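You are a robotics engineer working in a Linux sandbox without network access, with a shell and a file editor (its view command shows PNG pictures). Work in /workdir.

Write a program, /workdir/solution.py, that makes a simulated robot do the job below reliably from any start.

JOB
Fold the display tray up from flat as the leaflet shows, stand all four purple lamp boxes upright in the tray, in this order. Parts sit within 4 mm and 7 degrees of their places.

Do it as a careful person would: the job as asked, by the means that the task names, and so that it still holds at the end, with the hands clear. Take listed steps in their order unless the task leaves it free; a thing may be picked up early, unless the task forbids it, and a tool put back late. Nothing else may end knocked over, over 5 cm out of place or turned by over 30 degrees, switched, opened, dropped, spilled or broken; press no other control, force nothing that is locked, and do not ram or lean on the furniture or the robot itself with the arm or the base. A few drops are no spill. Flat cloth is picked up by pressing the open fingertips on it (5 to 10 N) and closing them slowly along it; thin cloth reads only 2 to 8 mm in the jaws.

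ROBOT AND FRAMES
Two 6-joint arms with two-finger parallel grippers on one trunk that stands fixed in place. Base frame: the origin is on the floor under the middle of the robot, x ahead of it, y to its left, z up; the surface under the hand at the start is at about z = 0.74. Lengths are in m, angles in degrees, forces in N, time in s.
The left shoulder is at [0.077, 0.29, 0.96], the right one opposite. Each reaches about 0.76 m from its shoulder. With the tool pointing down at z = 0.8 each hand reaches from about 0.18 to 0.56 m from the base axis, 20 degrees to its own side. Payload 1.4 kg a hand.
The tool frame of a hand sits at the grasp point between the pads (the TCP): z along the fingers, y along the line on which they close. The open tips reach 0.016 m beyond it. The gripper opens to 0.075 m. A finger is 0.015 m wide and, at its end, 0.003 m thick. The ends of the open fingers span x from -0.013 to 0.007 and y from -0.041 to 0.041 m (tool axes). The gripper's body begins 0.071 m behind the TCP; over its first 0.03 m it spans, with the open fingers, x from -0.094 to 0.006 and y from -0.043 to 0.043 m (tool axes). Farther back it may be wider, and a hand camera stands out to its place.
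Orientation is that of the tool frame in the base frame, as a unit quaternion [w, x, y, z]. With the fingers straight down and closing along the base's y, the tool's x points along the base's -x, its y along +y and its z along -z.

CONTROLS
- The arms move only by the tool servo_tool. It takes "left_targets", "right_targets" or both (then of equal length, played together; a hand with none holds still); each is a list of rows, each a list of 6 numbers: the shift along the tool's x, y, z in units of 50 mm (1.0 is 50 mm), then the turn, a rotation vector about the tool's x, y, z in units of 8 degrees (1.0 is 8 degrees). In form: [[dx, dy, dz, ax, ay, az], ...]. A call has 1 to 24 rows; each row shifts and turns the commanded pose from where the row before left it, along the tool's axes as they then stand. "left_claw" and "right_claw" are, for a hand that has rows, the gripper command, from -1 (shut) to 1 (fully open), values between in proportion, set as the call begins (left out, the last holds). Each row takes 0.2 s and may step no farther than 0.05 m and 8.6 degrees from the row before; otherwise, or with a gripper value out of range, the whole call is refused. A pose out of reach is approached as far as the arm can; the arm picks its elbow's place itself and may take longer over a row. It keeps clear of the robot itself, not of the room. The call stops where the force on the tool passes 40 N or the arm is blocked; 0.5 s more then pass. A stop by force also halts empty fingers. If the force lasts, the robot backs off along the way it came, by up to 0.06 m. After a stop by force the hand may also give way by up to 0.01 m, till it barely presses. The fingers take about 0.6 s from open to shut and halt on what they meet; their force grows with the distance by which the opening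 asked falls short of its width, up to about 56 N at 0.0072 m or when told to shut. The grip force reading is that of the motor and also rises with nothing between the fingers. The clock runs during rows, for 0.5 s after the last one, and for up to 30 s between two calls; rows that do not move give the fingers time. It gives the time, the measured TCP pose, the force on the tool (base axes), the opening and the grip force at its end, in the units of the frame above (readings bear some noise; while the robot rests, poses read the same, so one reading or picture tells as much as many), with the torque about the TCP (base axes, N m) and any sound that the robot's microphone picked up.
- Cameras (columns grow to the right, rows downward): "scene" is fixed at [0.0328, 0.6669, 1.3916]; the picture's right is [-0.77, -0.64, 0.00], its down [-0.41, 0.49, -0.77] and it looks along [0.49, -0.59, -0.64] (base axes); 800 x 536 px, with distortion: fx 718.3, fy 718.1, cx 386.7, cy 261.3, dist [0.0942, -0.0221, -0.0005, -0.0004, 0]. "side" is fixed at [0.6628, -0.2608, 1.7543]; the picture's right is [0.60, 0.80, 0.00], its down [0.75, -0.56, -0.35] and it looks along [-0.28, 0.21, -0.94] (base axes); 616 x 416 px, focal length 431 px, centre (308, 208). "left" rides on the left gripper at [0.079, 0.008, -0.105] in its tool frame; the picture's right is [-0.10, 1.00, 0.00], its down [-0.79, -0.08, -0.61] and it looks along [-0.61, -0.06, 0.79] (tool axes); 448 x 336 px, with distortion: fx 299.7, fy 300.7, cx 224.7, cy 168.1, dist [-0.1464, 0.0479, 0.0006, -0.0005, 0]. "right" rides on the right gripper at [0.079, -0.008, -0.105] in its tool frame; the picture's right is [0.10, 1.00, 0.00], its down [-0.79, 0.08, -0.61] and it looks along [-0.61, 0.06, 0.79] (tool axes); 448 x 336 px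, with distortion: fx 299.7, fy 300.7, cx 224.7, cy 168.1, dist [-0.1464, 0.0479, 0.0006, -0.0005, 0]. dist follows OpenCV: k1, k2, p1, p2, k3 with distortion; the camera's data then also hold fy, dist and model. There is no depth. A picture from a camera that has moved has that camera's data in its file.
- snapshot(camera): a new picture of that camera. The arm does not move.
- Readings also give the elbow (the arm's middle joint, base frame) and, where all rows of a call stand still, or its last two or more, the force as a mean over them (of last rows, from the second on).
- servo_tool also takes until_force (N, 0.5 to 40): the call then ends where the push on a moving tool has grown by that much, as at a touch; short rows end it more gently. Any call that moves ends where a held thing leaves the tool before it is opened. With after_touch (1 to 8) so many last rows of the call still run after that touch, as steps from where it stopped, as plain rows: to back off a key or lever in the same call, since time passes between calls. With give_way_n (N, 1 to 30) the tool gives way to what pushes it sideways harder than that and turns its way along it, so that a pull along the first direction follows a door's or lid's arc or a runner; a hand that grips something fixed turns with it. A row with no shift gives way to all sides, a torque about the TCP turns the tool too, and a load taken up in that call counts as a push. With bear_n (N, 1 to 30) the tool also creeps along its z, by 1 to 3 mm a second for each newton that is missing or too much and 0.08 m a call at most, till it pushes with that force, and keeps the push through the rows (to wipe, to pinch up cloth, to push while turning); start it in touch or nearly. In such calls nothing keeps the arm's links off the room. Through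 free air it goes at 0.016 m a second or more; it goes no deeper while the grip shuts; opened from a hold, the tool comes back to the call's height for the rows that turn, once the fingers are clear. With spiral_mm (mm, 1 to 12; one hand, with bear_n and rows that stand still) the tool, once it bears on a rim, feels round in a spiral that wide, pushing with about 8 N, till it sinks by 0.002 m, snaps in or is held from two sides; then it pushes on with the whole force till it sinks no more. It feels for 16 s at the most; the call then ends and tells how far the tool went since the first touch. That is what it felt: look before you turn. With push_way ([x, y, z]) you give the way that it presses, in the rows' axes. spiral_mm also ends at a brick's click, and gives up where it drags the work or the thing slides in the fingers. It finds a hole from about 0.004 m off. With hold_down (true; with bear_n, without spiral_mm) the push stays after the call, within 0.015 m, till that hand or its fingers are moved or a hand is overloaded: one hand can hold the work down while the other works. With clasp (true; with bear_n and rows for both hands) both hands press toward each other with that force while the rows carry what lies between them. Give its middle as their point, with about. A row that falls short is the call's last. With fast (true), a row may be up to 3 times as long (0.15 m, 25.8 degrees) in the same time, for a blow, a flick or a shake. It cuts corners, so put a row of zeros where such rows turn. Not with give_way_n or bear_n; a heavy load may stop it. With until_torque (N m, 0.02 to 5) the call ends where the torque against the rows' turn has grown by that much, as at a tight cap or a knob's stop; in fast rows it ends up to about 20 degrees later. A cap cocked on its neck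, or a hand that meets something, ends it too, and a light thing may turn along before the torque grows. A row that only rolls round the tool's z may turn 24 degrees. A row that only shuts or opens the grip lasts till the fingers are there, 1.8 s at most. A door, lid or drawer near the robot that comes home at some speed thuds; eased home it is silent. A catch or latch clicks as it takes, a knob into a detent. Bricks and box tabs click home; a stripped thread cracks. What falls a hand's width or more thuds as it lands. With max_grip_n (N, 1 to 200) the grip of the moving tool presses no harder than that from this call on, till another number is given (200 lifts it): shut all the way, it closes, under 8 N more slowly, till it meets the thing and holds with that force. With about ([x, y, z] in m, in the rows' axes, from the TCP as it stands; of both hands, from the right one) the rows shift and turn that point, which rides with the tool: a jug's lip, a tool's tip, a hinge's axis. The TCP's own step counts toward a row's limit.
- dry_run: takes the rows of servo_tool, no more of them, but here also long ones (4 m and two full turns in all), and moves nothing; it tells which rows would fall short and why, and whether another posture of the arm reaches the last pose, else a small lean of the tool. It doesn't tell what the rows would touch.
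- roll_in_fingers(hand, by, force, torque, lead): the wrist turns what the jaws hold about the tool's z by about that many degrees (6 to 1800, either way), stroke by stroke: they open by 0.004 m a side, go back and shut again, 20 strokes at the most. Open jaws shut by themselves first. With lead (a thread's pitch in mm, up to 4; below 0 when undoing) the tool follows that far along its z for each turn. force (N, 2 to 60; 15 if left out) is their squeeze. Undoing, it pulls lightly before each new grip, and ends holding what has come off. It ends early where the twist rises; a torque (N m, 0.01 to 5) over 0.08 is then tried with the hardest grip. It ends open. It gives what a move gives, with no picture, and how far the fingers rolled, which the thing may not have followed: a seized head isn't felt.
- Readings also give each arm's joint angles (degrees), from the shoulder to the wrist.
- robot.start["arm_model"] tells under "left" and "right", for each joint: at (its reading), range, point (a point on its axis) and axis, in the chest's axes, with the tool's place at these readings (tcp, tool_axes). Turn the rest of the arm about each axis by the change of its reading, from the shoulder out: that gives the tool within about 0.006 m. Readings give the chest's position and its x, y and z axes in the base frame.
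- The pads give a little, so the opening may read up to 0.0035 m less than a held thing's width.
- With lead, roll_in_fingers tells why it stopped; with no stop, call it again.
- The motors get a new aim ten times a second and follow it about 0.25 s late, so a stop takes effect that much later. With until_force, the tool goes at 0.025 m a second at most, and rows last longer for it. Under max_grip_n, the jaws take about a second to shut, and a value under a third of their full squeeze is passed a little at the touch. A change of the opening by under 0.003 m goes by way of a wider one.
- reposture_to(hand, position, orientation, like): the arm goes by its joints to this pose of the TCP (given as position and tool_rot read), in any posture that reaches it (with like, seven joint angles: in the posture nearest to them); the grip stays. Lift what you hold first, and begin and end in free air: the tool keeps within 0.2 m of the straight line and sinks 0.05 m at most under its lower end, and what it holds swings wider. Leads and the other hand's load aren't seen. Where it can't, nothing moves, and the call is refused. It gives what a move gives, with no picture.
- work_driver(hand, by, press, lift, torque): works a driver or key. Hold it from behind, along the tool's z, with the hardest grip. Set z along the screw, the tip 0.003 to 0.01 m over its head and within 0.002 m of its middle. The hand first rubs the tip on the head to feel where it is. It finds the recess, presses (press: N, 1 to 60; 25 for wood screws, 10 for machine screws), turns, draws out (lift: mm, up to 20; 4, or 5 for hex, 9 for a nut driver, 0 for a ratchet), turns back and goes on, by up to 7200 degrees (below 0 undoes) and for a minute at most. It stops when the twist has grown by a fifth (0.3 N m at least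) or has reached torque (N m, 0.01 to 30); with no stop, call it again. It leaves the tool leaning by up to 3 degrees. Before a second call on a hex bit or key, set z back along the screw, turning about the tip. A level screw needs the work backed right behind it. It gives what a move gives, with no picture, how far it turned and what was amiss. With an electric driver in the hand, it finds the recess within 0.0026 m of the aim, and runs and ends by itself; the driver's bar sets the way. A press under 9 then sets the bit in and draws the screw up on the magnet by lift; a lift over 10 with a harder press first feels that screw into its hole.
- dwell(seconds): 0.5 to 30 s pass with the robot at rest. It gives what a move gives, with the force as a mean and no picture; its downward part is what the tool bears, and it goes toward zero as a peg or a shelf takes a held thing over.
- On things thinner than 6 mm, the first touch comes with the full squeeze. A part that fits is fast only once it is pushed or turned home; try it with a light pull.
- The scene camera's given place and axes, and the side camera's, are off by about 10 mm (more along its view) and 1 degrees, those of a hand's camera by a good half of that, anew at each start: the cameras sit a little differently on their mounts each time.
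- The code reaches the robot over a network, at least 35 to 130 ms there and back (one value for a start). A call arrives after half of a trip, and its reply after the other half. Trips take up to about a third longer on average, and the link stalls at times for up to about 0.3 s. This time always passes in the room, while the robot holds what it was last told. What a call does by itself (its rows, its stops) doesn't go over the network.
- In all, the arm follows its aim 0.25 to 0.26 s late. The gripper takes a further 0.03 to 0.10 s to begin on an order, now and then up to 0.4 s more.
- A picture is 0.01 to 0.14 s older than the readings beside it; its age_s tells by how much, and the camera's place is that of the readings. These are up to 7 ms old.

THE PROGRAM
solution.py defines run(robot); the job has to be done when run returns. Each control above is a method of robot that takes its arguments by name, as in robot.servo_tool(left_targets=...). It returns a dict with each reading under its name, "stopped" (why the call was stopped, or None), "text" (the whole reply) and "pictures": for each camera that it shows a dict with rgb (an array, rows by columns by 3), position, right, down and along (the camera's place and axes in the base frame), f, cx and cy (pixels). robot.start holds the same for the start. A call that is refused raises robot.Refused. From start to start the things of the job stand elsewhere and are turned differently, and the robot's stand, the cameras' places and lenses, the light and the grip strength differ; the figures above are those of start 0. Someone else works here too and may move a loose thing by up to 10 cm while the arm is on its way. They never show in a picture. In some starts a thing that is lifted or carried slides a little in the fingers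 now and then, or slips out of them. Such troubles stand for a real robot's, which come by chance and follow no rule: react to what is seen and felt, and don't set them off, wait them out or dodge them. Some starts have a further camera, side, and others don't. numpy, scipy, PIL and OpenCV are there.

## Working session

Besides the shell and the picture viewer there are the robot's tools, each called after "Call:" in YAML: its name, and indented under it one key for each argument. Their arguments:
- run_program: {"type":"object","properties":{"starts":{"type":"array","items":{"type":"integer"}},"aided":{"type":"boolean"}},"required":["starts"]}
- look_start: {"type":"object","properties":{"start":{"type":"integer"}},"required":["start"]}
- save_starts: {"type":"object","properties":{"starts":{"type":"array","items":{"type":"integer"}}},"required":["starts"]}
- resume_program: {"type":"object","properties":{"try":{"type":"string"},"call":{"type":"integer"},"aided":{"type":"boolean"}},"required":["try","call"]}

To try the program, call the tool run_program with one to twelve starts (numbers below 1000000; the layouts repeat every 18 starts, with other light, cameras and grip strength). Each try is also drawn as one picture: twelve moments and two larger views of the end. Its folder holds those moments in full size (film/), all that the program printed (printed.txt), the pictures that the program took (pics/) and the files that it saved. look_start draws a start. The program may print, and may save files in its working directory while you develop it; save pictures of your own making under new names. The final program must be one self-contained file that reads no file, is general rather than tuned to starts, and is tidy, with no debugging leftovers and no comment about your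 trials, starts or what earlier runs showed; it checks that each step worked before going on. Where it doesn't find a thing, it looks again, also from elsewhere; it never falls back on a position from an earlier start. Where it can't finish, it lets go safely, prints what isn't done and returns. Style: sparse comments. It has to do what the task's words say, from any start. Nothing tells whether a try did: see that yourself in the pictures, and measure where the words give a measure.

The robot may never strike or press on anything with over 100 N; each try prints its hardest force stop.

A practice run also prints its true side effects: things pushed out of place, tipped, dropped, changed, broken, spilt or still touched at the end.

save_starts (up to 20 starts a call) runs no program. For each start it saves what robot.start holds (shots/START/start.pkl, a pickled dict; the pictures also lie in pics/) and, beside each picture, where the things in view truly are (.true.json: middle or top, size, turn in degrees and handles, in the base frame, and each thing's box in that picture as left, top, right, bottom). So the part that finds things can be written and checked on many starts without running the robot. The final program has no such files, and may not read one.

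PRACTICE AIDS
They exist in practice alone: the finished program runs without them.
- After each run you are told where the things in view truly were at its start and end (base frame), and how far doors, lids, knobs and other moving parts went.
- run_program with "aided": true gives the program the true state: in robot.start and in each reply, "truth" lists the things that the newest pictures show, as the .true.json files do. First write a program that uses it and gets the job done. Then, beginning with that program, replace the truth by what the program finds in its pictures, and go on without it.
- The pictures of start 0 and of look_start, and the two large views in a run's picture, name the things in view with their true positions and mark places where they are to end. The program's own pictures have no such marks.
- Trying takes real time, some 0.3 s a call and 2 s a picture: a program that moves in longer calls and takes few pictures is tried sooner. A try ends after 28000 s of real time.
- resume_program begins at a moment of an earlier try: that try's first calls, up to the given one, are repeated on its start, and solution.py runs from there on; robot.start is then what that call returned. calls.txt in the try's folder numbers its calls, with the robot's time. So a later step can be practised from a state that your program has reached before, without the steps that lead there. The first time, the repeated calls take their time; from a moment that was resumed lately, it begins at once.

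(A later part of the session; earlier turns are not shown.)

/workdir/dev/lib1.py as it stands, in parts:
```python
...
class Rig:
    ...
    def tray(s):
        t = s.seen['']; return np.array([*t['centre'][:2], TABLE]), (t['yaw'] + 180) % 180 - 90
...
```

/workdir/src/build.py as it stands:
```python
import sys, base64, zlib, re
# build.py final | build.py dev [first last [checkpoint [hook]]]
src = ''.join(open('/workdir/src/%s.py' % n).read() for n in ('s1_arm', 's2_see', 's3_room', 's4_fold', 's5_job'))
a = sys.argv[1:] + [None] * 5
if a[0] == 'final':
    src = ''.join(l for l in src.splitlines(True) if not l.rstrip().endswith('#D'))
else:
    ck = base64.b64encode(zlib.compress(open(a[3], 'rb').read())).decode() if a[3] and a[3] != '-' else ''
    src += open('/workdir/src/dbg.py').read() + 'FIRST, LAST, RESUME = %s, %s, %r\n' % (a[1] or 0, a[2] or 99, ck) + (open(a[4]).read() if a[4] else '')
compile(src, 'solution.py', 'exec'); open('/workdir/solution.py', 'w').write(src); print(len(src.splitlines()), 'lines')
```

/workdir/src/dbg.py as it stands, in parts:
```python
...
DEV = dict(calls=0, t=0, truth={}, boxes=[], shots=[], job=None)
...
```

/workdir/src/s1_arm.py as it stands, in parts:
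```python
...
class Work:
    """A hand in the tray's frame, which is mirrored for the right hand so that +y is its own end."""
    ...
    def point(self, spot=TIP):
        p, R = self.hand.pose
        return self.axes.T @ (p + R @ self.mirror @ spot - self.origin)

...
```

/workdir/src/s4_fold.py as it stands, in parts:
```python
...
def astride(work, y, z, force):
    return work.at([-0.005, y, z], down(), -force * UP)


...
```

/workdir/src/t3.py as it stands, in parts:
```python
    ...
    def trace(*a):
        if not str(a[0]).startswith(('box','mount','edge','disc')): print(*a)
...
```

```bash
cd /workdir/src; cat ../runs/047_start5/log.txt | grep -E "STOP|EXTRA|tuck|clamp|drag|roll" | sed -E 's/ T\[.*//; s/ +/ /g; s/ (bw|fw|[lr][bf]e)=[0-9]+//g; s/liw=100 low=90 lwt=79 r/r/' | cut -c1-110
```

```text
263/524 roll r [ -5.2 135.3 88.4] F [-1 -2 0] w 50.0 | liw=12 low=90 lwt=15
264/526 roll r [ -5.1 120.7 77.3] F [ 5 -5 -1] w 50.0 | liw=12 low=90 lwt=44
265/527 roll r [ -5.4 112.9 61.9] F [ 0 -2 -3] w 50.0 | liw=12 low=90 lwt=73
266/528 roll r [ -5.2 114.7 47.6] F [ 0 0 -4] w 50.0 | liw=34 low=90 lwt=80
267/529 tuck r [ -3.2 108.9 26.8] F [ 0 2 -4] w 34.0 | liw=62 low=90 lwt=80
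268/530 tuck r [ -3.2 114.8 18.9] F [ 0 2 -2] w 22.1 | liw=83 low=89 lwt=79
269/532 STOP stopped in row 3 (right hand): the held thing left the tool; the commanded pose is now the measur
270/533 clamp r [ -4.5 119.9 20.3] F [-2 1 1] w 8.5 | liw=111 low=90 lwt=69
273/537 drag r [ -4.8 120.6 21.7] F [ -1 1 -16] w 8.8 0.0075 20 29.8 | liw=111 low=90 lwt=69
274/538 drag r [ -5.5 120. 20.9] F [ 2 0 -24] w 8.8 0.0075 27 29.4 | liw=111 low=90 lwt=69
275/539 drag r [ -7. 122. 19.7] F [ 0 1 -29] w 8.8 0.0075 33 29.6 | liw=111 low=90 lwt=69
279/544 drag r [ -5.4 120.7 22. ] F [ 0 0 -16] w 8.8 0.0068 20 28.6 | liw=112 low=90 lwt=68
280/544 drag r [ -5.6 120.7 21.1] F [ -1 1 -24] w 8.8 0.0068 27 28.4 | liw=112 low=90 lwt=68
281/546 drag r [ -7.9 120.7 19.9] F [ 0 0 -29] w 8.8 0.0068 33 28.5 | liw=112 low=90 lwt=68
285/550 drag r [ -5.6 120.5 22.3] F [ -2 1 -17] w 8.8 0.0082 20 29.4 | liw=110 low=90 lwt=70
286/551 drag r [ -5.7 121.4 21.5] F [ -2 1 -24] w 8.8 0.0082 27 28.8 | liw=110 low=90 lwt=70
287/552 drag r [ -7.5 122.2 20.3] F [ 0 1 -29] w 8.8 0.0082 33 28.9 | liw=110 low=90 lwt=70
291/557 drag r [ -5.1 120.4 23.5] F [ -2 0 -17] w 8.5 0.0061 20 37.5 | liw=111 low=90 lwt=69
292/558 drag r [ -5.2 121.1 22.5] F [ -1 1 -24] w 8.5 0.0061 27 37.4 | liw=111 low=90 lwt=69
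293/559 drag r [ -7.4 121.9 21. ] F [ 1 1 -30] w 8.5 0.0061 33 37.2 | liw=111 low=90 lwt=69
297/564 drag r [ -4.9 120.6 26.4] F [ -2 0 -19] w 8.8 0.0075 20 21.9 | liw=111 low=90 lwt=69
298/565 drag r [ -5.2 121.2 25.6] F [ -1 0 -25] w 8.8 0.0075 27 21.8 | liw=111 low=90 lwt=69
299/566 drag r [ -8.2 122.1 22.2] F [ 0 0 -30] w 8.8 0.0075 33 23.0 | liw=104 low=90 lwt=77
303/571 drag r [ -6.9 120.9 26.6] F [ 0 -1 -19] w 8.8 0.0068 20 38.6 | liw=104 low=90 lwt=76
304/572 drag r [ -7.3 120.8 25.8] F [ -1 0 -26] w 8.8 0.0068 27 38.4 | liw=104 low=90 lwt=76
305/573 drag r [-10. 122. 23.] F [ -1 0 -31] w 8.8 0.0068 33 38.3 | liw=104 low=90 lwt=76
309/577 drag r [ -8.2 120.9 26. ] F [ 1 -1 -18] w 9.5 0.0082 20 11.1 | liw=102 low=90 lwt=78
310/578 EXTRA heard click
310/578 drag r [ -7. 121.5 12.8] F [ -1 1 -17] w 9.5 0.0082 27 10.8 | liw=99 low=90 lwt=81
335/619 roll l [ -5.1 136.3 87.7] F [-4 1 1] w 50.3 | liw=99 low=90 lwt=80 riw=12 row=90 rwt=16
336/620 roll l [ -4.9 120. 77.4] F [ 5 -7 -1] w 50.3 | liw=100 low=90 lwt=80 riw=12 row=90 rwt=46
337/621 roll l [ -4.6 110.5 61.5] F [-1 -2 -3] w 50.3 | liw=100 low=90 lwt=80 riw=10 row=90 rwt=74
338/623 roll l [ -4.8 112.8 45.4] F [ 0 -1 -4] w 50.3 | liw=100 low=90 lwt=80 riw=30 row=90 rwt=82
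339/624 tuck l [ -2.4 110. 27.3] F [-1 1 -3] w 34.3 | liw=100 low=90 lwt=80 riw=57 row=90 rwt=83
340/625 tuck l [ -2.8 117.1 19.5] F [ 0 2 -2] w 19.7 | liw=100 low=90 lwt=80 riw=82 row=90 rwt=83
342/628 clamp l [ -3.9 121.5 20.1] F [0 0 0] w 8.8 | liw=100 low=90 lwt=80 riw=112 row=90 rwt=68
345/631 drag l [ -4. 122.4 24.2] F [ 0 -1 -19] w 8.8 0.0075 20 28.8 | liw=100 low=90 lwt=80 riw=111 row=90 rwt
346/632 drag l [ -4. 122.9 23.7] F [ 0 0 -26] w 8.8 0.0075 27 28.9 | liw=100 low=90 lwt=80 riw=111 row=90 rwt=
347/633 drag l [ -6.7 124.2 20.4] F [ 1 0 -30] w 8.8 0.0075 33 29.0 | liw=100 low=90 lwt=80 riw=111 row=90 rwt
351/638 drag l [ -4.1 121.7 23.8] F [ -3 1 -20] w 8.5 0.0068 20 28.4 | liw=100 low=90 lwt=80 riw=113 row=90 rw
352/639 drag l [ -4. 122.8 23.2] F [ 0 0 -25] w 8.5 0.0068 27 28.4 | liw=100 low=90 lwt=80 riw=113 row=90 rwt=
353/640 drag l [ -6.7 124.2 20.5] F [ 1 0 -29] w 8.5 0.0068 33 28.4 | liw=100 low=90 lwt=80 riw=113 row=90 rwt
357/645 drag l [ -4.5 121.7 24. ] F [ 2 -1 -18] w 8.8 0.0082 20 29.2 | liw=100 low=90 lwt=80 riw=111 row=90 rw
358/646 drag l [ -4.2 122.5 23.7] F [ 0 0 -24] w 8.8 0.0082 27 29.2 | liw=100 low=90 lwt=80 riw=111 row=90 rwt
359/647 drag l [ -7. 124.5 20.9] F [ -1 1 -30] w 8.8 0.0082 33 28.8 | liw=100 low=90 lwt=80 riw=110 row=90 rwt
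363/652 drag l [ -4.4 122.1 23.8] F [ 2 -1 -18] w 8.8 0.0061 20 29.0 | liw=100 low=90 lwt=80 riw=111 row=90 rw
364/653 drag l [ -4.4 122.3 23.4] F [ 0 -1 -25] w 8.8 0.0061 27 28.9 | liw=100 low=90 lwt=80 riw=111 row=90 rw
365/654 drag l [ -6.2 124.3 19.9] F [ 0 0 -29] w 8.8 0.0061 33 28.9 | liw=100 low=90 lwt=80 riw=111 row=90 rwt
369/659 drag l [ -4.2 122.1 23.9] F [ 1 -1 -18] w 8.8 0.0075 20 28.9 | liw=100 low=90 lwt=80 riw=111 row=90 rw
370/660 drag l [ -4.4 122.3 23.3] F [ 1 -1 -26] w 8.8 0.0075 27 28.3 | liw=100 low=90 lwt=80 riw=111 row=90 rw
371/661 drag l [ -7. 124. 21.3] F [ -1 1 -30] w 8.8 0.0075 33 28.7 | liw=100 low=90 lwt=80 riw=110 row=90 rwt=
375/665 drag l [ -4.6 121.4 24.4] F [ -1 0 -19] w 8.8 0.0068 20 28.4 | liw=100 low=90 lwt=80 riw=112 row=90 rw
376/666 drag l [ -5.3 123.2 23.6] F [ -2 0 -28] w 8.8 0.0068 27 28.6 | liw=100 low=90 lwt=80 riw=111 row=90 rw
377/667 drag l [ -7.7 124. 21.4] F [ 0 0 -30] w 8.8 0.0068 33 28.0 | liw=100 low=90 lwt=80 riw=111 row=90 rwt=
381/672 drag l [ -4.2 122.4 24.9] F [ 0 0 -20] w 8.5 0.0082 20 28.5 | riw=113 row=90 rwt=67
382/673 drag l [ -5.2 123.1 24. ] F [ -2 1 -26] w 8.5 0.0082 27 28.4 | riw=113 row=90 rwt=67
383/674 drag l [ -7.2 123.1 20.7] F [ 2 -2 -31] w 8.5 0.0082 33 28.5 | riw=113 row=90 rwt=67
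387/679 drag l [ -4.4 122.1 24.7] F [ -2 0 -19] w 8.8 0.0061 20 28.6 | riw=111 row=90 rwt=69
388/680 drag l [ -4.8 122.4 24. ] F [ 0 -1 -27] w 8.8 0.0061 27 29.5 | riw=110 row=90 rwt=70
389/681 drag l [ -7.7 124.5 21. ] F [ 0 0 -30] w 8.8 0.0061 33 28.8 | riw=110 row=90 rwt=70
393/686 drag l [ -3.9 122. 24.4] F [ 1 -1 -20] w 8.8 0.0075 20 28.5 | riw=111 row=90 rwt=70
394/686 drag l [ -3.9 122.4 24. ] F [ 2 -1 -26] w 8.8 0.0075 27 28.6 | riw=110 row=90 rwt=70
395/688 drag l [ -6.9 124. 21.3] F [ 0 -1 -30] w 8.8 0.0075 33 29.3 | riw=110 row=90 rwt=70
399/692 drag l [ -3.9 122.2 24.7] F [ -1 0 -19] w 8.8 0.0068 20 28.3 | riw=111 row=90 rwt=69
400/693 drag l [ -3.8 122.7 24.2] F [ 2 -1 -27] w 8.8 0.0068 27 27.8 | riw=111 row=90 rwt=69
401/694 drag l [ -7.9 124.5 19.9] F [ -1 -1 -30] w 8.8 0.0068 33 28.7 | riw=110 row=90 rwt=70
405/699 drag l [ -3.6 121.9 24.7] F [ -1 0 -18] w 8.8 0.0082 20 28.3 | riw=112 row=90 rwt=69
406/700 drag l [ -3.7 122.4 24.3] F [ 1 0 -27] w 8.8 0.0082 27 28.8 | riw=111 row=90 rwt=69
407/701 drag l [ -6.6 124.6 21.2] F [ -1 1 -30] w 8.8 0.0082 33 27.9 | riw=111 row=90 rwt=69
411/706 drag l [ -3.6 122.4 24.4] F [ 2 -2 -20] w 8.8 0.0061 20 28.6 | riw=111 row=90 rwt=69
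412/707 drag l [ -3.8 122.5 24. ] F [ 0 -1 -27] w 8.8 0.0061 27 28.6 | riw=111 row=90 rwt=69
413/708 drag l [ -6.6 125.2 20.4] F [ -2 0 -30] w 8.8 0.0061 33 28.1 | riw=111 row=90 rwt=70
```

```bash
cd /workdir/src; cat > h2.py <<'E'
def HOOK(job, steps):
    def go():
        hand = job.rig.right; rig = job.rig
        def st(): return '%.1f/%.0f/%.0f' % (hand.width * 1000, rig.last['right_gripper_force'], DEV['truth']['left wall top']['now'])
        def seq(name, *items):
            out = []
            for w, g in items:
                hand.go(width=w / 1000, wait=3, **({'max_grip_n': g} if g else {})); out.append('%s%s:%s' % (w, '@%d' % g if g else '', st()))
            trace('SEQ', name, ' '.join(out))
        seq('open to', *[x for w in (6, 7, 7.5, 8, 8.5, 9, 9.5, 10) for x in ((2, 0), (w, 0))])
        seq('close to', *[x for w in (10, 9.5, 9, 8.5, 8, 7) for x in ((14, 0), (w, 0))])
        seq('max', *[x for g in (7, 7, 7, 12, 12, 12) for x in ((13, 200), (0, g))])
        seq('max wide', *[x for g in (7, 7, 7, 12, 12, 12) for x in ((18, 200), (0, g))])
        seq('max partial', *[x for g in (7, 7, 12, 12) for x in ((13, 200), (7, g))])
    return [('exp', go)]
E
python3 build.py dev 5 6 ../runs/045_start5/ck_locking_the_end.pkl h2.py; sed -n 268,272p ../runs/047_start5/calls.txt
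```

```text
1507 lines
268 530.3 s servo_tool
269 531.5 s servo_tool
270 532.8 s servo_tool
271 534.0 s servo_tool
272 535.4 s servo_tool
```

Call:
resume_program:
  try: "047_start5"
  call: 270
  aided: true

```text
start 5: the program ran to its end; ended at 641 s after 66 calls; force stops 0; side effects: none; picture: runs/048_start5/film.png
truly, at the start (base frame, m): display tray middle [0.367, -0.108, 0.741], turned 131.0 degrees; purple lamp box middle [0.497, 0.083, 0.788], turned 124.0 degrees; purple lamp box middle [0.269, 0.167, 0.788], turned 19.0 degrees; purple lamp box middle [0.284, -0.345, 0.788], turned -9.0 degrees; purple lamp box middle [0.475, -0.39, 0.788], turned -63.0 degrees; display tray right outer wall middle [0.268, 0.008, 0.741], turned to 0.0 degrees (shut 90.0, open 0.0); display tray right wall top middle [0.249, 0.031, 0.741], turned to -0.0 degrees (shut 90.0, open 0.0); display tray right inner wall middle [0.23, 0.053, 0.741], turned to -0.0 degrees (shut 90.0, open 0.0); display tray right front ear middle [0.329, 0.047, 0.741], turned to 0.0 degrees (shut 90.0, open 0.0); display tray right back ear middle [0.22, -0.046, 0.741], turned to 0.0 degrees (shut 90.0, open 0.0); display tray left back ear middle [0.406, -0.262, 0.741], turned to 0.0 degrees (shut 90.0, open 0.0); display tray left outer wall middle [0.466, -0.224, 0.741], turned to 0.0 degrees (shut 90.0, open 0.0); display tray back wall middle [0.312, -0.155, 0.741], turned to -0.0 degrees (shut 90.0, open 0.0); display tray front wall middle [0.423, -0.06, 0.741], turned to -0.0 degrees (shut 90.0, open 0.0); display tray left wall top middle [0.486, -0.246, 0.741], turned to -0.0 degrees (shut 90.0, open 0.0); display tray left inner wall middle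 [0.505, -0.268, 0.741], turned to -0.0 degrees (shut 90.0, open 0.0)
truly, at the end (base frame, m): display tray middle [0.351, 0.003, 0.741], turned 93.0 degrees; purple lamp box middle [0.577, 0.228, 0.788], turned 84.0 degrees; purple lamp box middle [0.544, 0.35, 0.788], turned 7.0 degrees; purple lamp box middle [0.302, -0.496, 0.788], turned -41.0 degrees; purple lamp box middle [0.549, -0.379, 0.788], turned -98.0 degrees; display tray right inner wall middle [0.338, 0.214, 0.743], turned to 1.0 degrees (shut 90.0, open 0.0); display tray left wall top middle [0.36, -0.155, 0.787], turned to 42.6 degrees (shut 90.0, open 0.0); display tray left inner wall middle [0.359, -0.131, 0.799], turned to 66.1 degrees (shut 90.0, open 0.0); display tray right wall top middle [0.34, 0.185, 0.742], turned to 1.1 degrees (shut 90.0, open 0.0); display tray left outer wall middle [0.36, -0.139, 0.762], turned to 51.8 degrees (shut 90.0, open 0.0); display tray left back ear middle [0.329, -0.122, 0.768], turned to 86.6 degrees (shut 90.0, open 0.0); display tray right back ear middle [0.314, 0.127, 0.768], turned to 79.1 degrees (shut 90.0, open 0.0); display tray right outer wall middle [0.342, 0.155, 0.742], turned to 0.4 degrees (shut 90.0, open 0.0); display tray right front ear middle [0.375, 0.13, 0.77], turned to 82.7 degrees (shut 90.0, open 0.0); display tray left front ear middle [0.39, -0.119, 0.77], turned to 85.9 degrees (shut 90.0, open 0.0); display tray back wall middle [0.302, 0.0, 0.768], turned to 83.7 degrees (shut 90.0, open 0.0)
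truly, parts that move: display tray right outer wall turns from 90 (shut) to 0 (open) degrees: 0 at the start, 0 to 0.4 on the way, 0.4 at the end; display tray right wall top turns from 90 (shut) to 0 (open) degrees: -0 at the start, -0 to 1.1 on the way, 1.1 at the end; display tray right inner wall turns from 90 (shut) to 0 (open) degrees: -0 at the start, -0 to 1.2 on the way, 1 at the end; display tray right front ear turns from 90 (shut) to 0 (open) degrees: 0 at the start, 0 to 82.8 on the way, 82.7 at the end; display tray right back ear turns from 90 (shut) to 0 (open) degrees: 0 at the start, 0 to 79.2 on the way, 79.1 at the end; display tray left back ear turns from 90 (shut) to 0 (open) degrees: 0 at the start, 0 to 90.2 on the way, 86.6 at the end; display tray left outer wall turns from 90 (shut) to 0 (open) degrees: 0 at the start, 0 to 90.5 on the way, 51.8 at the end; display tray back wall turns from 90 (shut) to 0 (open) degrees: -0 at the start, -0 to 90.6 on the way, 83.7 at the end
```

```bash
cd /workdir/src; grep -E "SEQ|STOP|EXTRA" ../runs/048_start5/log.txt | cut -c1-400
```

```text
262/558 SEQ open to 2:8.5/33/69 6:8.5/33/69 2:8.5/33/69 7:8.5/33/69 2:8.5/33/69 7.5:8.5/33/69 2:8.5/33/69 8:8.5/33/69 2:8.5/33/69 8.5:8.8/34/69 2:8.5/34/69 9:8.8/18/69 2:8.8/18/69 9.5:8.8/26/70 2:8.5/38/70 10:9.5/1/69
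274/580 SEQ close to 14:14.6/0/68 10:9.5/2/69 14:14.6/0/68 9.5:9.5/2/69 14:14.6/1/68 9:9.5/2/69 14:14.6/0/68 8.5:9.2/8/69 14:14.3/1/68 8:8.5/36/69 14:13.6/0/68 7:8.5/36/69
286/598 SEQ max 13@200:12.6/0/68 0@7:9.2/10/71 13@200:13.3/1/70 0@7:9.2/8/68 13@200:13.3/1/67 0@7:8.5/37/69 13@200:12.6/0/68 0@12:9.2/10/69 13@200:13.3/2/67 0@12:8.8/29/68 13@200:12.9/1/68 0@12:8.8/12/70
298/618 SEQ max wide 18@200:18.0/0/68 0@7:8.8/21/70 18@200:18.0/0/68 0@7:9.2/10/69 18@200:18.4/1/66 0@7:9.2/11/69 18@200:18.0/1/67 0@12:8.5/33/69 18@200:17.7/1/67 0@12:8.5/35/69 18@200:17.7/0/67 0@12:8.5/36/69
306/630 SEQ max partial 13@200:12.6/1/68 7@7:9.2/9/69 13@200:13.3/2/66 7@7:8.5/34/68 13@200:12.6/1/67 7@12:8.8/28/69 13@200:12.9/1/68 7@12:8.8/29/70
```

```bash
cd /workdir/src; cat > h2.py <<'E'
def HOOK(job, steps):
    def go():
        hand = job.rig.right; rig = job.rig
        work = Work(hand, job.tray.place); work.origin = work.origin + work.axes @ (work.point() - [-0.0045, 0.120, 0.0203]) * [1, 1, 0]
        def st(): return '%.1f/%.0f/z%.0f/%s' % (hand.width * 1000, rig.last['right_gripper_force'], work.point()[2] * 1000, ','.join('%.0f' % DEV['truth']['left ' + n]['now'] for n in ('outer wall', 'wall top', 'inner wall')))
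        def seq(name, *items):
            out = []
            for w, g in items:
                hand.go(width=w / 1000, wait=3, **({'max_grip_n': g} if g else {})); out.append('%s%s:%s' % (w, '@%d' % g if g else '', st()))
            trace('SEQ', name, ' '.join(out))
        def light():
            for i in range(6):
                hand.go(astride(work, 0.12, 0.032, 0), width=0.013, wait=2, max_grip_n=200); hand.go(width=0, wait=3, max_grip_n=7)
                if rig.last['right_gripper_force'] < 14: break
            trace('light', i, st())
        seq('wide', (13, 200), (18, 0), (24, 0), (18, 0), (13, 0), (6, 0))
        for _ in range(3):
            light(); seq('raise', (0, 10), (0, 13), (0, 16), (0, 19), (0, 22))
        light()
        hand.go(astride(work, 0.12, 0.026, 20), wait=1); trace('drag', st())
        hand.go(astride(work, 0.12, 0.018, 2))
        seq('wide', (13, 200), (18, 0), (24, 0), (18, 0), (13, 0))
        for g in (13, 16, 19):
            light(); seq('raise', (0, g))
            for f in (20, 27, 33):
                if work.point()[2] > 0.014: hand.go(astride(work, 0.12, 0.026, f), wait=1); trace('drag', f, st())
            hand.go(astride(work, 0.12, 0.018, 2))
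    return [('exp', go)]
E
python3 build.py dev 5 6 ../runs/045_start5/ck_locking_the_end.pkl h2.py
```

```text
1520 lines
```

Call:
resume_program:
  try: "047_start5"
  call: 270
  aided: true

```text
start 5: the program ran to its end; ended at 621 s after 65 calls; force stops 0; side effects: none; picture: runs/049_start5/film.png
truly, at the start (base frame, m): display tray middle [0.367, -0.108, 0.741], turned 131.0 degrees; purple lamp box middle [0.497, 0.083, 0.788], turned 124.0 degrees; purple lamp box middle [0.269, 0.167, 0.788], turned 19.0 degrees; purple lamp box middle [0.284, -0.345, 0.788], turned -9.0 degrees; purple lamp box middle [0.475, -0.39, 0.788], turned -63.0 degrees; display tray right outer wall middle [0.268, 0.008, 0.741], turned to 0.0 degrees (shut 90.0, open 0.0); display tray right wall top middle [0.249, 0.031, 0.741], turned to -0.0 degrees (shut 90.0, open 0.0); display tray right inner wall middle [0.23, 0.053, 0.741], turned to -0.0 degrees (shut 90.0, open 0.0); display tray right front ear middle [0.329, 0.047, 0.741], turned to 0.0 degrees (shut 90.0, open 0.0); display tray right back ear middle [0.22, -0.046, 0.741], turned to 0.0 degrees (shut 90.0, open 0.0); display tray left back ear middle [0.406, -0.262, 0.741], turned to 0.0 degrees (shut 90.0, open 0.0); display tray left outer wall middle [0.466, -0.224, 0.741], turned to 0.0 degrees (shut 90.0, open 0.0); display tray back wall middle [0.312, -0.155, 0.741], turned to -0.0 degrees (shut 90.0, open 0.0); display tray front wall middle [0.423, -0.06, 0.741], turned to -0.0 degrees (shut 90.0, open 0.0); display tray left wall top middle [0.486, -0.246, 0.741], turned to -0.0 degrees (shut 90.0, open 0.0); display tray left inner wall middle [0.505, -0.268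, 0.741], turned to -0.0 degrees (shut 90.0, open 0.0)
truly, at the end (base frame, m): display tray middle [0.352, 0.004, 0.741], turned 93.0 degrees; purple lamp box middle [0.577, 0.228, 0.788], turned 84.0 degrees; purple lamp box middle [0.544, 0.35, 0.788], turned 7.0 degrees; purple lamp box middle [0.302, -0.496, 0.788], turned -41.0 degrees; purple lamp box middle [0.549, -0.379, 0.788], turned -98.0 degrees; display tray right inner wall middle [0.34, 0.215, 0.744], turned to 1.0 degrees (shut 90.0, open 0.0); display tray right wall top middle [0.341, 0.187, 0.742], turned to 1.2 degrees (shut 90.0, open 0.0); display tray left wall top middle [0.359, -0.118, 0.795], turned to 78.0 degrees (shut 90.0, open 0.0); display tray right back ear middle [0.318, 0.129, 0.767], turned to 79.1 degrees (shut 90.0, open 0.0); display tray right outer wall middle [0.343, 0.157, 0.742], turned to 0.7 degrees (shut 90.0, open 0.0); display tray left outer wall middle [0.359, -0.121, 0.768], turned to 89.5 degrees (shut 90.0, open 0.0); display tray right front ear middle [0.376, 0.131, 0.769], turned to 82.7 degrees (shut 90.0, open 0.0); display tray left inner wall middle [0.359, -0.114, 0.77], turned to 101.0 degrees (shut 90.0, open 0.0); display tray left front ear middle [0.39, -0.116, 0.77], turned to 89.5 degrees (shut 90.0, open 0.0); display tray back wall middle [0.305, 0.002, 0.768], turned to 89.8 degrees (shut 90.0, open 0.0); display tray front wall middle [0.403, 0.007, 0.768], turned to 80.1 degrees (shut 90.0, open 0.0)
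truly, parts that move: display tray right outer wall turns from 90 (shut) to 0 (open) degrees: 0 at the start, 0 to 1 on the way, 0.7 at the end; display tray right wall top turns from 90 (shut) to 0 (open) degrees: -0 at the start, -0 to 1.2 on the way, 1.2 at the end; display tray right inner wall turns from 90 (shut) to 0 (open) degrees: -0 at the start, -0 to 1.1 on the way, 1 at the end; display tray right front ear turns from 90 (shut) to 0 (open) degrees: 0 at the start, 0 to 82.8 on the way, 82.7 at the end; display tray right back ear turns from 90 (shut) to 0 (open) degrees: 0 at the start, 0 to 79.2 on the way, 79.1 at the end; display tray left back ear turns from 90 (shut) to 0 (open) degrees: 0 at the start, 0 to 89.5 on the way, 89.4 at the end; display tray left outer wall turns from 90 (shut) to 0 (open) degrees: 0 at the start, 0 to 90.1 on the way, 89.5 at the end; display tray back wall turns from 90 (shut) to 0 (open) degrees: -0 at the start, -0 to 91 on the way, 89.8 at the end
```

```bash
cd /workdir/src; grep -v ===== ../runs/049_start5/log.txt | cut -c1-300
```

```text
252/542 SEQ wide 13@200:12.9/1/z21/90,68,107 18:18.0/0/z21/89,67,101 24:23.8/1/z21/89,66,97 18:18.0/1/z21/89,66,100 13:13.3/0/z21/90,68,106 6:8.5/34/z21/90,70,110
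254/545 light 0 8.8/11/z29/90,69,111
259/551 SEQ raise 0@10:8.8/11/z29/90,69,111 0@13:8.8/11/z29/90,69,111 0@16:8.8/11/z29/90,69,111 0@19:8.5/38/z29/90,69,111 0@22:8.5/38/z29/90,69,111
261/553 light 0 9.2/10/z29/90,69,111
266/559 SEQ raise 0@10:9.2/10/z29/90,69,111 0@13:9.2/10/z29/90,69,111 0@16:9.2/9/z29/90,69,111 0@19:8.8/16/z29/90,69,111 0@22:8.8/23/z29/90,69,111
268/563 light 0 9.2/10/z30/90,69,111
273/569 SEQ raise 0@10:9.2/10/z30/90,69,111 0@13:9.2/9/z30/90,69,111 0@16:8.8/16/z30/90,69,111 0@19:8.8/16/z30/90,69,111 0@22:8.8/22/z30/90,69,111
275/571 light 0 9.2/6/z30/90,68,112
276/573 drag 9.5/7/z15/90,76,104
282/581 SEQ wide 13@200:13.3/0/z17/90,75,104 18:18.4/0/z17/90,75,104 24:24.1/0/z17/90,75,104 18:18.4/0/z17/90,75,104 13:13.3/0/z17/90,75,104
288/589 light 2 9.2/8/z33/90,69,111
289/590 SEQ raise 0@13:9.2/8/z33/90,69,111
290/592 drag 20 9.5/11/z23/90,80,101
291/593   EXTRA heard click
291/593 drag 27 9.5/10/z12/90,80,100
294/597 light 0 9.2/10/z32/90,78,102
295/598 SEQ raise 0@16:9.2/11/z32/90,78,102
296/599 drag 20 9.2/10/z26/90,79,102
297/600 drag 27 9.2/10/z14/90,80,100
300/604 light 0 9.2/9/z32/90,80,101
301/605 SEQ raise 0@19:8.8/36/z32/90,79,101
302/606 drag 20 8.8/36/z29/90,79,101
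303/607 drag 27 8.8/36/z28/90,79,101
304/608 drag 33 8.8/36/z26/90,79,101
```

```bash
cd /workdir/src; wc -l *.py; cat s1_arm.py
```

```text
   10 build.py
   64 dbg.py
   45 h1.py
   28 h2.py
   22 off.py
  263 s1_arm.py
  304 s2_see.py
  198 s3_room.py
  291 s4_fold.py
  371 s5_job.py
    4 sub.py
   24 t1.py
   23 t2.py
    8 t3.py
   23 t4.py
 1678 total
"""Folds the display tray as the leaflet shows, then stands the four lamp boxes in it."""
from collections import Counter
from itertools import product

import cv2
import numpy as np
from scipy.optimize import least_squares
from scipy.spatial.transform import Rotation

TABLE = 0.74
OPEN = 0.075
UP = np.array([0.0, 0.0, 1.0])
TIP = np.array([0.0, 0.0, 0.016])
WRIST = np.array([-0.0442, 0.0, -0.1663])
UPPER_ARM, FOREARM, CUFF, ELBOW_BEND, STRETCH = 0.264, 0.2523, 0.074, 13.76, 0.5145
JOINT_LIMITS = np.array([140, 115, 172, 86.5, 86.5, 116])
STIFFNESS = np.array([80, 80, 80, 10, 10, 10])


class Unfinished(Exception):
    pass


# ---------------------------------------------------------------- geometry

def turn(x=0, y=0, z=0):
    return cv2.Rodrigues(np.radians([x, y, z]))[0]


def angles(R):
    return np.degrees(Rotation.from_matrix(R).as_rotvec())


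def down(yaw=0, lean=0):
    """Fingers down, the hand leaning toward its camera's side."""
    return turn(z=yaw) @ np.diag([-1.0, 1, -1]) @ turn(y=-lean)


def length(v):
    return np.linalg.norm(v, axis=-1)


def above(xy, height):
    return np.array([xy[0], xy[1], TABLE + height])


def placed(points, place):
    """From the frame of a thing at place (x, y, yaw) on the table to the base frame."""
    return points @ turn(z=place[2]).T + above(place, 0)


def local(xy, place):
    return (xy - place[:2]) @ turn(z=place[2])[:2, :2]


def outside(xy, place, half):
    """The distance from a rectangle on the table, below zero inside it."""
    d = np.abs(local(xy, place)) - half
    return length(np.maximum(d, 0)) + np.minimum(d.max(-1), 0)


def bearing(side, xy):
    return np.degrees(np.arctan2(xy[1] - 0.3 * side, xy[0] - 0.06))


def solve(side, pose):
    """The six joint angles for a pose of the tool, and how far the arm must stretch for it."""
    p, R = pose
    w = p + R @ WRIST - [0.06, 0.3 * side, 0.96]
    az = np.arctan2(w[1], w[0])
    out, across = np.array([np.cos(az), np.sin(az), 0]), np.array([-np.sin(az), np.cos(az), 0])
    pitch = np.arctan2(R[:, 2] @ out, -R[2, 2])
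    r, h = w @ out - 0.02 - CUFF * np.sin(pitch), w[2] + CUFF * np.cos(pitch)
    a, b, d = UPPER_ARM, FOREARM, np.clip(np.hypot(r, h), 0.05, STRETCH)
    shoulder = np.pi / 2 - np.arctan2(h, r) - np.arccos((a * a + d * d - b * b) / (2 * a * d))
    elbow = np.pi + np.radians(ELBOW_BEND) - np.arccos((a * a + b * b - d * d) / (2 * a * b))
    x0 = -out * np.cos(pitch) - UP * np.sin(pitch)
    roll = np.arctan2(-x0 @ R[:, 1], x0 @ R[:, 0])
    q = [az, shoulder, elbow, np.pi - pitch - shoulder - elbow, np.arcsin(R[:, 2] @ across), roll]
    return np.degrees(q), np.hypot(r, h)


def slack(side, pose):
    """Roughly how many degrees the arm has to spare in this pose."""
    q, stretch = solve(side, pose)
    return min((STRETCH - stretch) * 400, *(JOINT_LIMITS - np.abs(q)))


def chain(side, q):
    """The tool's pose, and each joint's axis with a point on it."""
    az, shoulder, elbow, wrist, yaw, roll = np.radians(q)
    out, across = np.array([np.cos(az), np.sin(az), 0]), np.array([-np.sin(az), np.cos(az), 0])

    def ray(a):
        return out * np.sin(a) + UP * np.cos(a)

    cuff, ahead = ray(shoulder + elbow + wrist), ray(shoulder + elbow + wrist - np.pi / 2)
    links = [[0.06, 0.3 * side, 0.96], 0.02 * out, UPPER_ARM * ray(shoulder),
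             FOREARM * ray(shoulder + elbow - np.radians(ELBOW_BEND)), CUFF * cuff, np.zeros(3)]
    points = np.cumsum(links, axis=0)
    z, y = cuff * np.cos(yaw) + across * np.sin(yaw), across * np.cos(yaw) - cuff * np.sin(yaw)
    R = np.array([y * np.sin(roll) - ahead * np.cos(roll), y * np.cos(roll) + ahead * np.sin(roll), z]).T
    return (points[-1] - R @ WRIST, R), np.array([UP, across, across, across, ahead, z]), points


def forward(side, q):
    return chain(side, q)[0]


# ---------------------------------------------------------------- moving

class Rig:
    def __init__(self, robot):
        self.robot, self.last, self.clicks = robot, robot.start, 0
        self.hands = self.left, self.right = Hand(self, "left", 1), Hand(self, "right", -1)

    def call(self, control, **args):
        self.last = getattr(self.robot, control)(**args)
        self.clicks += "click" in str(self.last.get("heard", ""))
        trace_reply(self)  #D

    def play(self, ways, width=None, step=0.04, wait=0, **args):
        """Moves the hands together through their poses; False if they didn't get to the end."""
        rows = {hand: hand.rows(way, step) for hand, way in ways.items()}
        count = max(1, wait + max(map(len, rows.values())))
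        for first in range(0, count, 24):
            for hand, own in rows.items():
                args[hand.name + "_targets"] = (own + [[0.0] * 6] * count)[first:min(first + 24, count)]
                if width is not None:
                    args[hand.name + "_claw"] = float(np.clip(2 * width / OPEN - 1, -1, 1))
            self.call("servo_tool", **args)
            stopped = self.last["stopped"]
            if stopped or any("as far as" in key or "short" in key for key in self.last):
                for hand in self.hands if stopped else rows:
                    hand.aim, hand.in_step = hand.reading, False
                return False
        return True

    def travel(self, goals, height=0.13, **args):
        """Takes the hands through free air, their tips this high on the way."""
        self.play({hand: hand.route(goal, height) for hand, goal in goals.items()}, **args)
        for hand, goal in goals.items():
            if not hand.in_step:
                hand.regain(goal)

    def dwell(self, seconds):
        self.call("dwell", seconds=seconds)


class Hand:
    """One arm. Poses are true ones; the joints' errors found by its camera are taken off each command."""

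    def __init__(self, rig, name, side):
        self.rig, self.name, self.side = rig, name, side
        self.errors, self.mount = np.zeros(9), None
        self.aim, self.in_step = self.reading, False

    @property
    def reading(self):
        w, *v = self.rig.last[self.name + "_tool_rot"]
        return np.array(self.rig.last[self.name + "_position"], float), Rotation.from_quat([*v, w]).as_matrix()

    @property
    def pose(self):
        return forward(self.side, solve(self.side, self.reading)[0] + self.errors[:6])

    @property
    def width(self):
        return self.rig.last[self.name + "_grip_width"]

    @property
    def other(self):
        return self.rig.right if self.side > 0 else self.rig.left

    def command(self, pose):
        q = solve(self.side, pose)[0] - self.errors[:6]
        return forward(self.side, np.clip(q, -JOINT_LIMITS, JOINT_LIMITS))

    def at(self, point, R, force=(0, 0, 0), spot=TIP):
        """The pose to ask for so that this spot of the tool is at the point and pushes with the force."""
        trace_reach(self, point, R, spot)  #D
        q = solve(self.side, (point - R @ spot, R))[0]
        _, axes, pivots = chain(self.side, q)
        return forward(self.side, q + np.degrees(np.cross(axes, point - pivots) @ force / STIFFNESS))

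    def rows(self, way, step):
        rows = []
        for goal in way:
            (p, R), self.aim = self.aim, self.command(goal)
            shift, swing = self.aim[0] - p, angles(R.T @ self.aim[1])
            n = max(1, int(np.ceil(max(length(shift) / step, length(swing) / 8))))
            for _ in range(n):
                rows.append(np.r_[R.T @ shift / n / 0.05, swing / n / 8].tolist())
                R = R @ turn(*swing / n)
        return rows

    def clears_trunk(self, *way):
        rows, (p, R) = [], self.aim
        for q, Q in map(self.command, way):
            rows.append(np.r_[R.T @ (q - p) / 0.05, angles(R.T @ Q) / 8].tolist())
            p, R = q, Q
        text = self.rig.robot.dry_run(**{self.name + "_targets": rows})["text"]
        trace_dry(text)  #D
        return "body" not in text

    def route(self, goal, height):
        ends = [(p + UP * max(0, TABLE + height - (p + R @ TIP)[2]), R) for p, R in (self.pose, goal)]
        qa, qb = (solve(self.side, end)[0] for end in ends)
        shares = np.linspace(0, 1, 2 + int(np.abs(qb - qa).max() / 22))
        return [(ends[0][0] * (1 - t) + ends[1][0] * t, forward(self.side, qa * (1 - t) + qb * t)[1])
                for t in shares] + [goal]

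    def regain(self, goal):
        """After a stop the commanded pose is only roughly known; a move by joints sets it anew."""
        p, R = self.command(goal)
        x, y, z, w = Rotation.from_matrix(R).as_quat().tolist()
        try:
            self.rig.call("reposture_to", hand=self.name, position=p.tolist(), orientation=[w, x, y, z])
            self.aim, self.in_step = (p, R), True
        except self.rig.robot.Refused:
            trace("REFUSED reposture", self.name, p)  #D
            self.go(goal)

    def go(self, *way, **args):
        return self.rig.play({self: way}, **args)

    def travel(self, goal, height=0.13, **args):
        self.rig.travel({self: goal}, height, **args)

    def rest(self):
        goal = np.array([0.28, 0.36 * self.side, TABLE + 0.22]), down(-45 * self.side)
        if length(self.pose[0] - goal[0]) > 0.03:
            self.travel(goal)

    def view(self):
        return View(self.rig.robot.snapshot(camera=self.name)["pictures"][self.name], self)


class Work:
    """A hand in the tray's frame, which is mirrored for the right hand so that +y is its own end."""

    def __init__(self, hand, place):
        self.hand, self.origin = hand, above(place, 0)
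        self.mirror = np.diag([1.0, hand.side, 1.0])
        self.axes = turn(z=place[2]) @ self.mirror

    def at(self, point, R, force=(0, 0, 0), spot=TIP):
        return self.hand.at(self.origin + self.axes @ point, self.axes @ R @ self.mirror,
                            self.axes @ force, self.mirror @ spot)

    def point(self, spot=TIP):
        p, R = self.hand.pose
        return self.axes.T @ (p + R @ self.mirror @ spot - self.origin)

    def rot(self):
        return self.axes.T @ self.hand.pose[1] @ self.mirror

    def load(self):
        last, name = self.hand.rig.last, self.hand.name
        force = last.get(name + "_mean force", last[name + "_wrist_force"])
        return self.axes.T @ force, self.hand.side * self.axes.T @ last[name + "_moment"]
```

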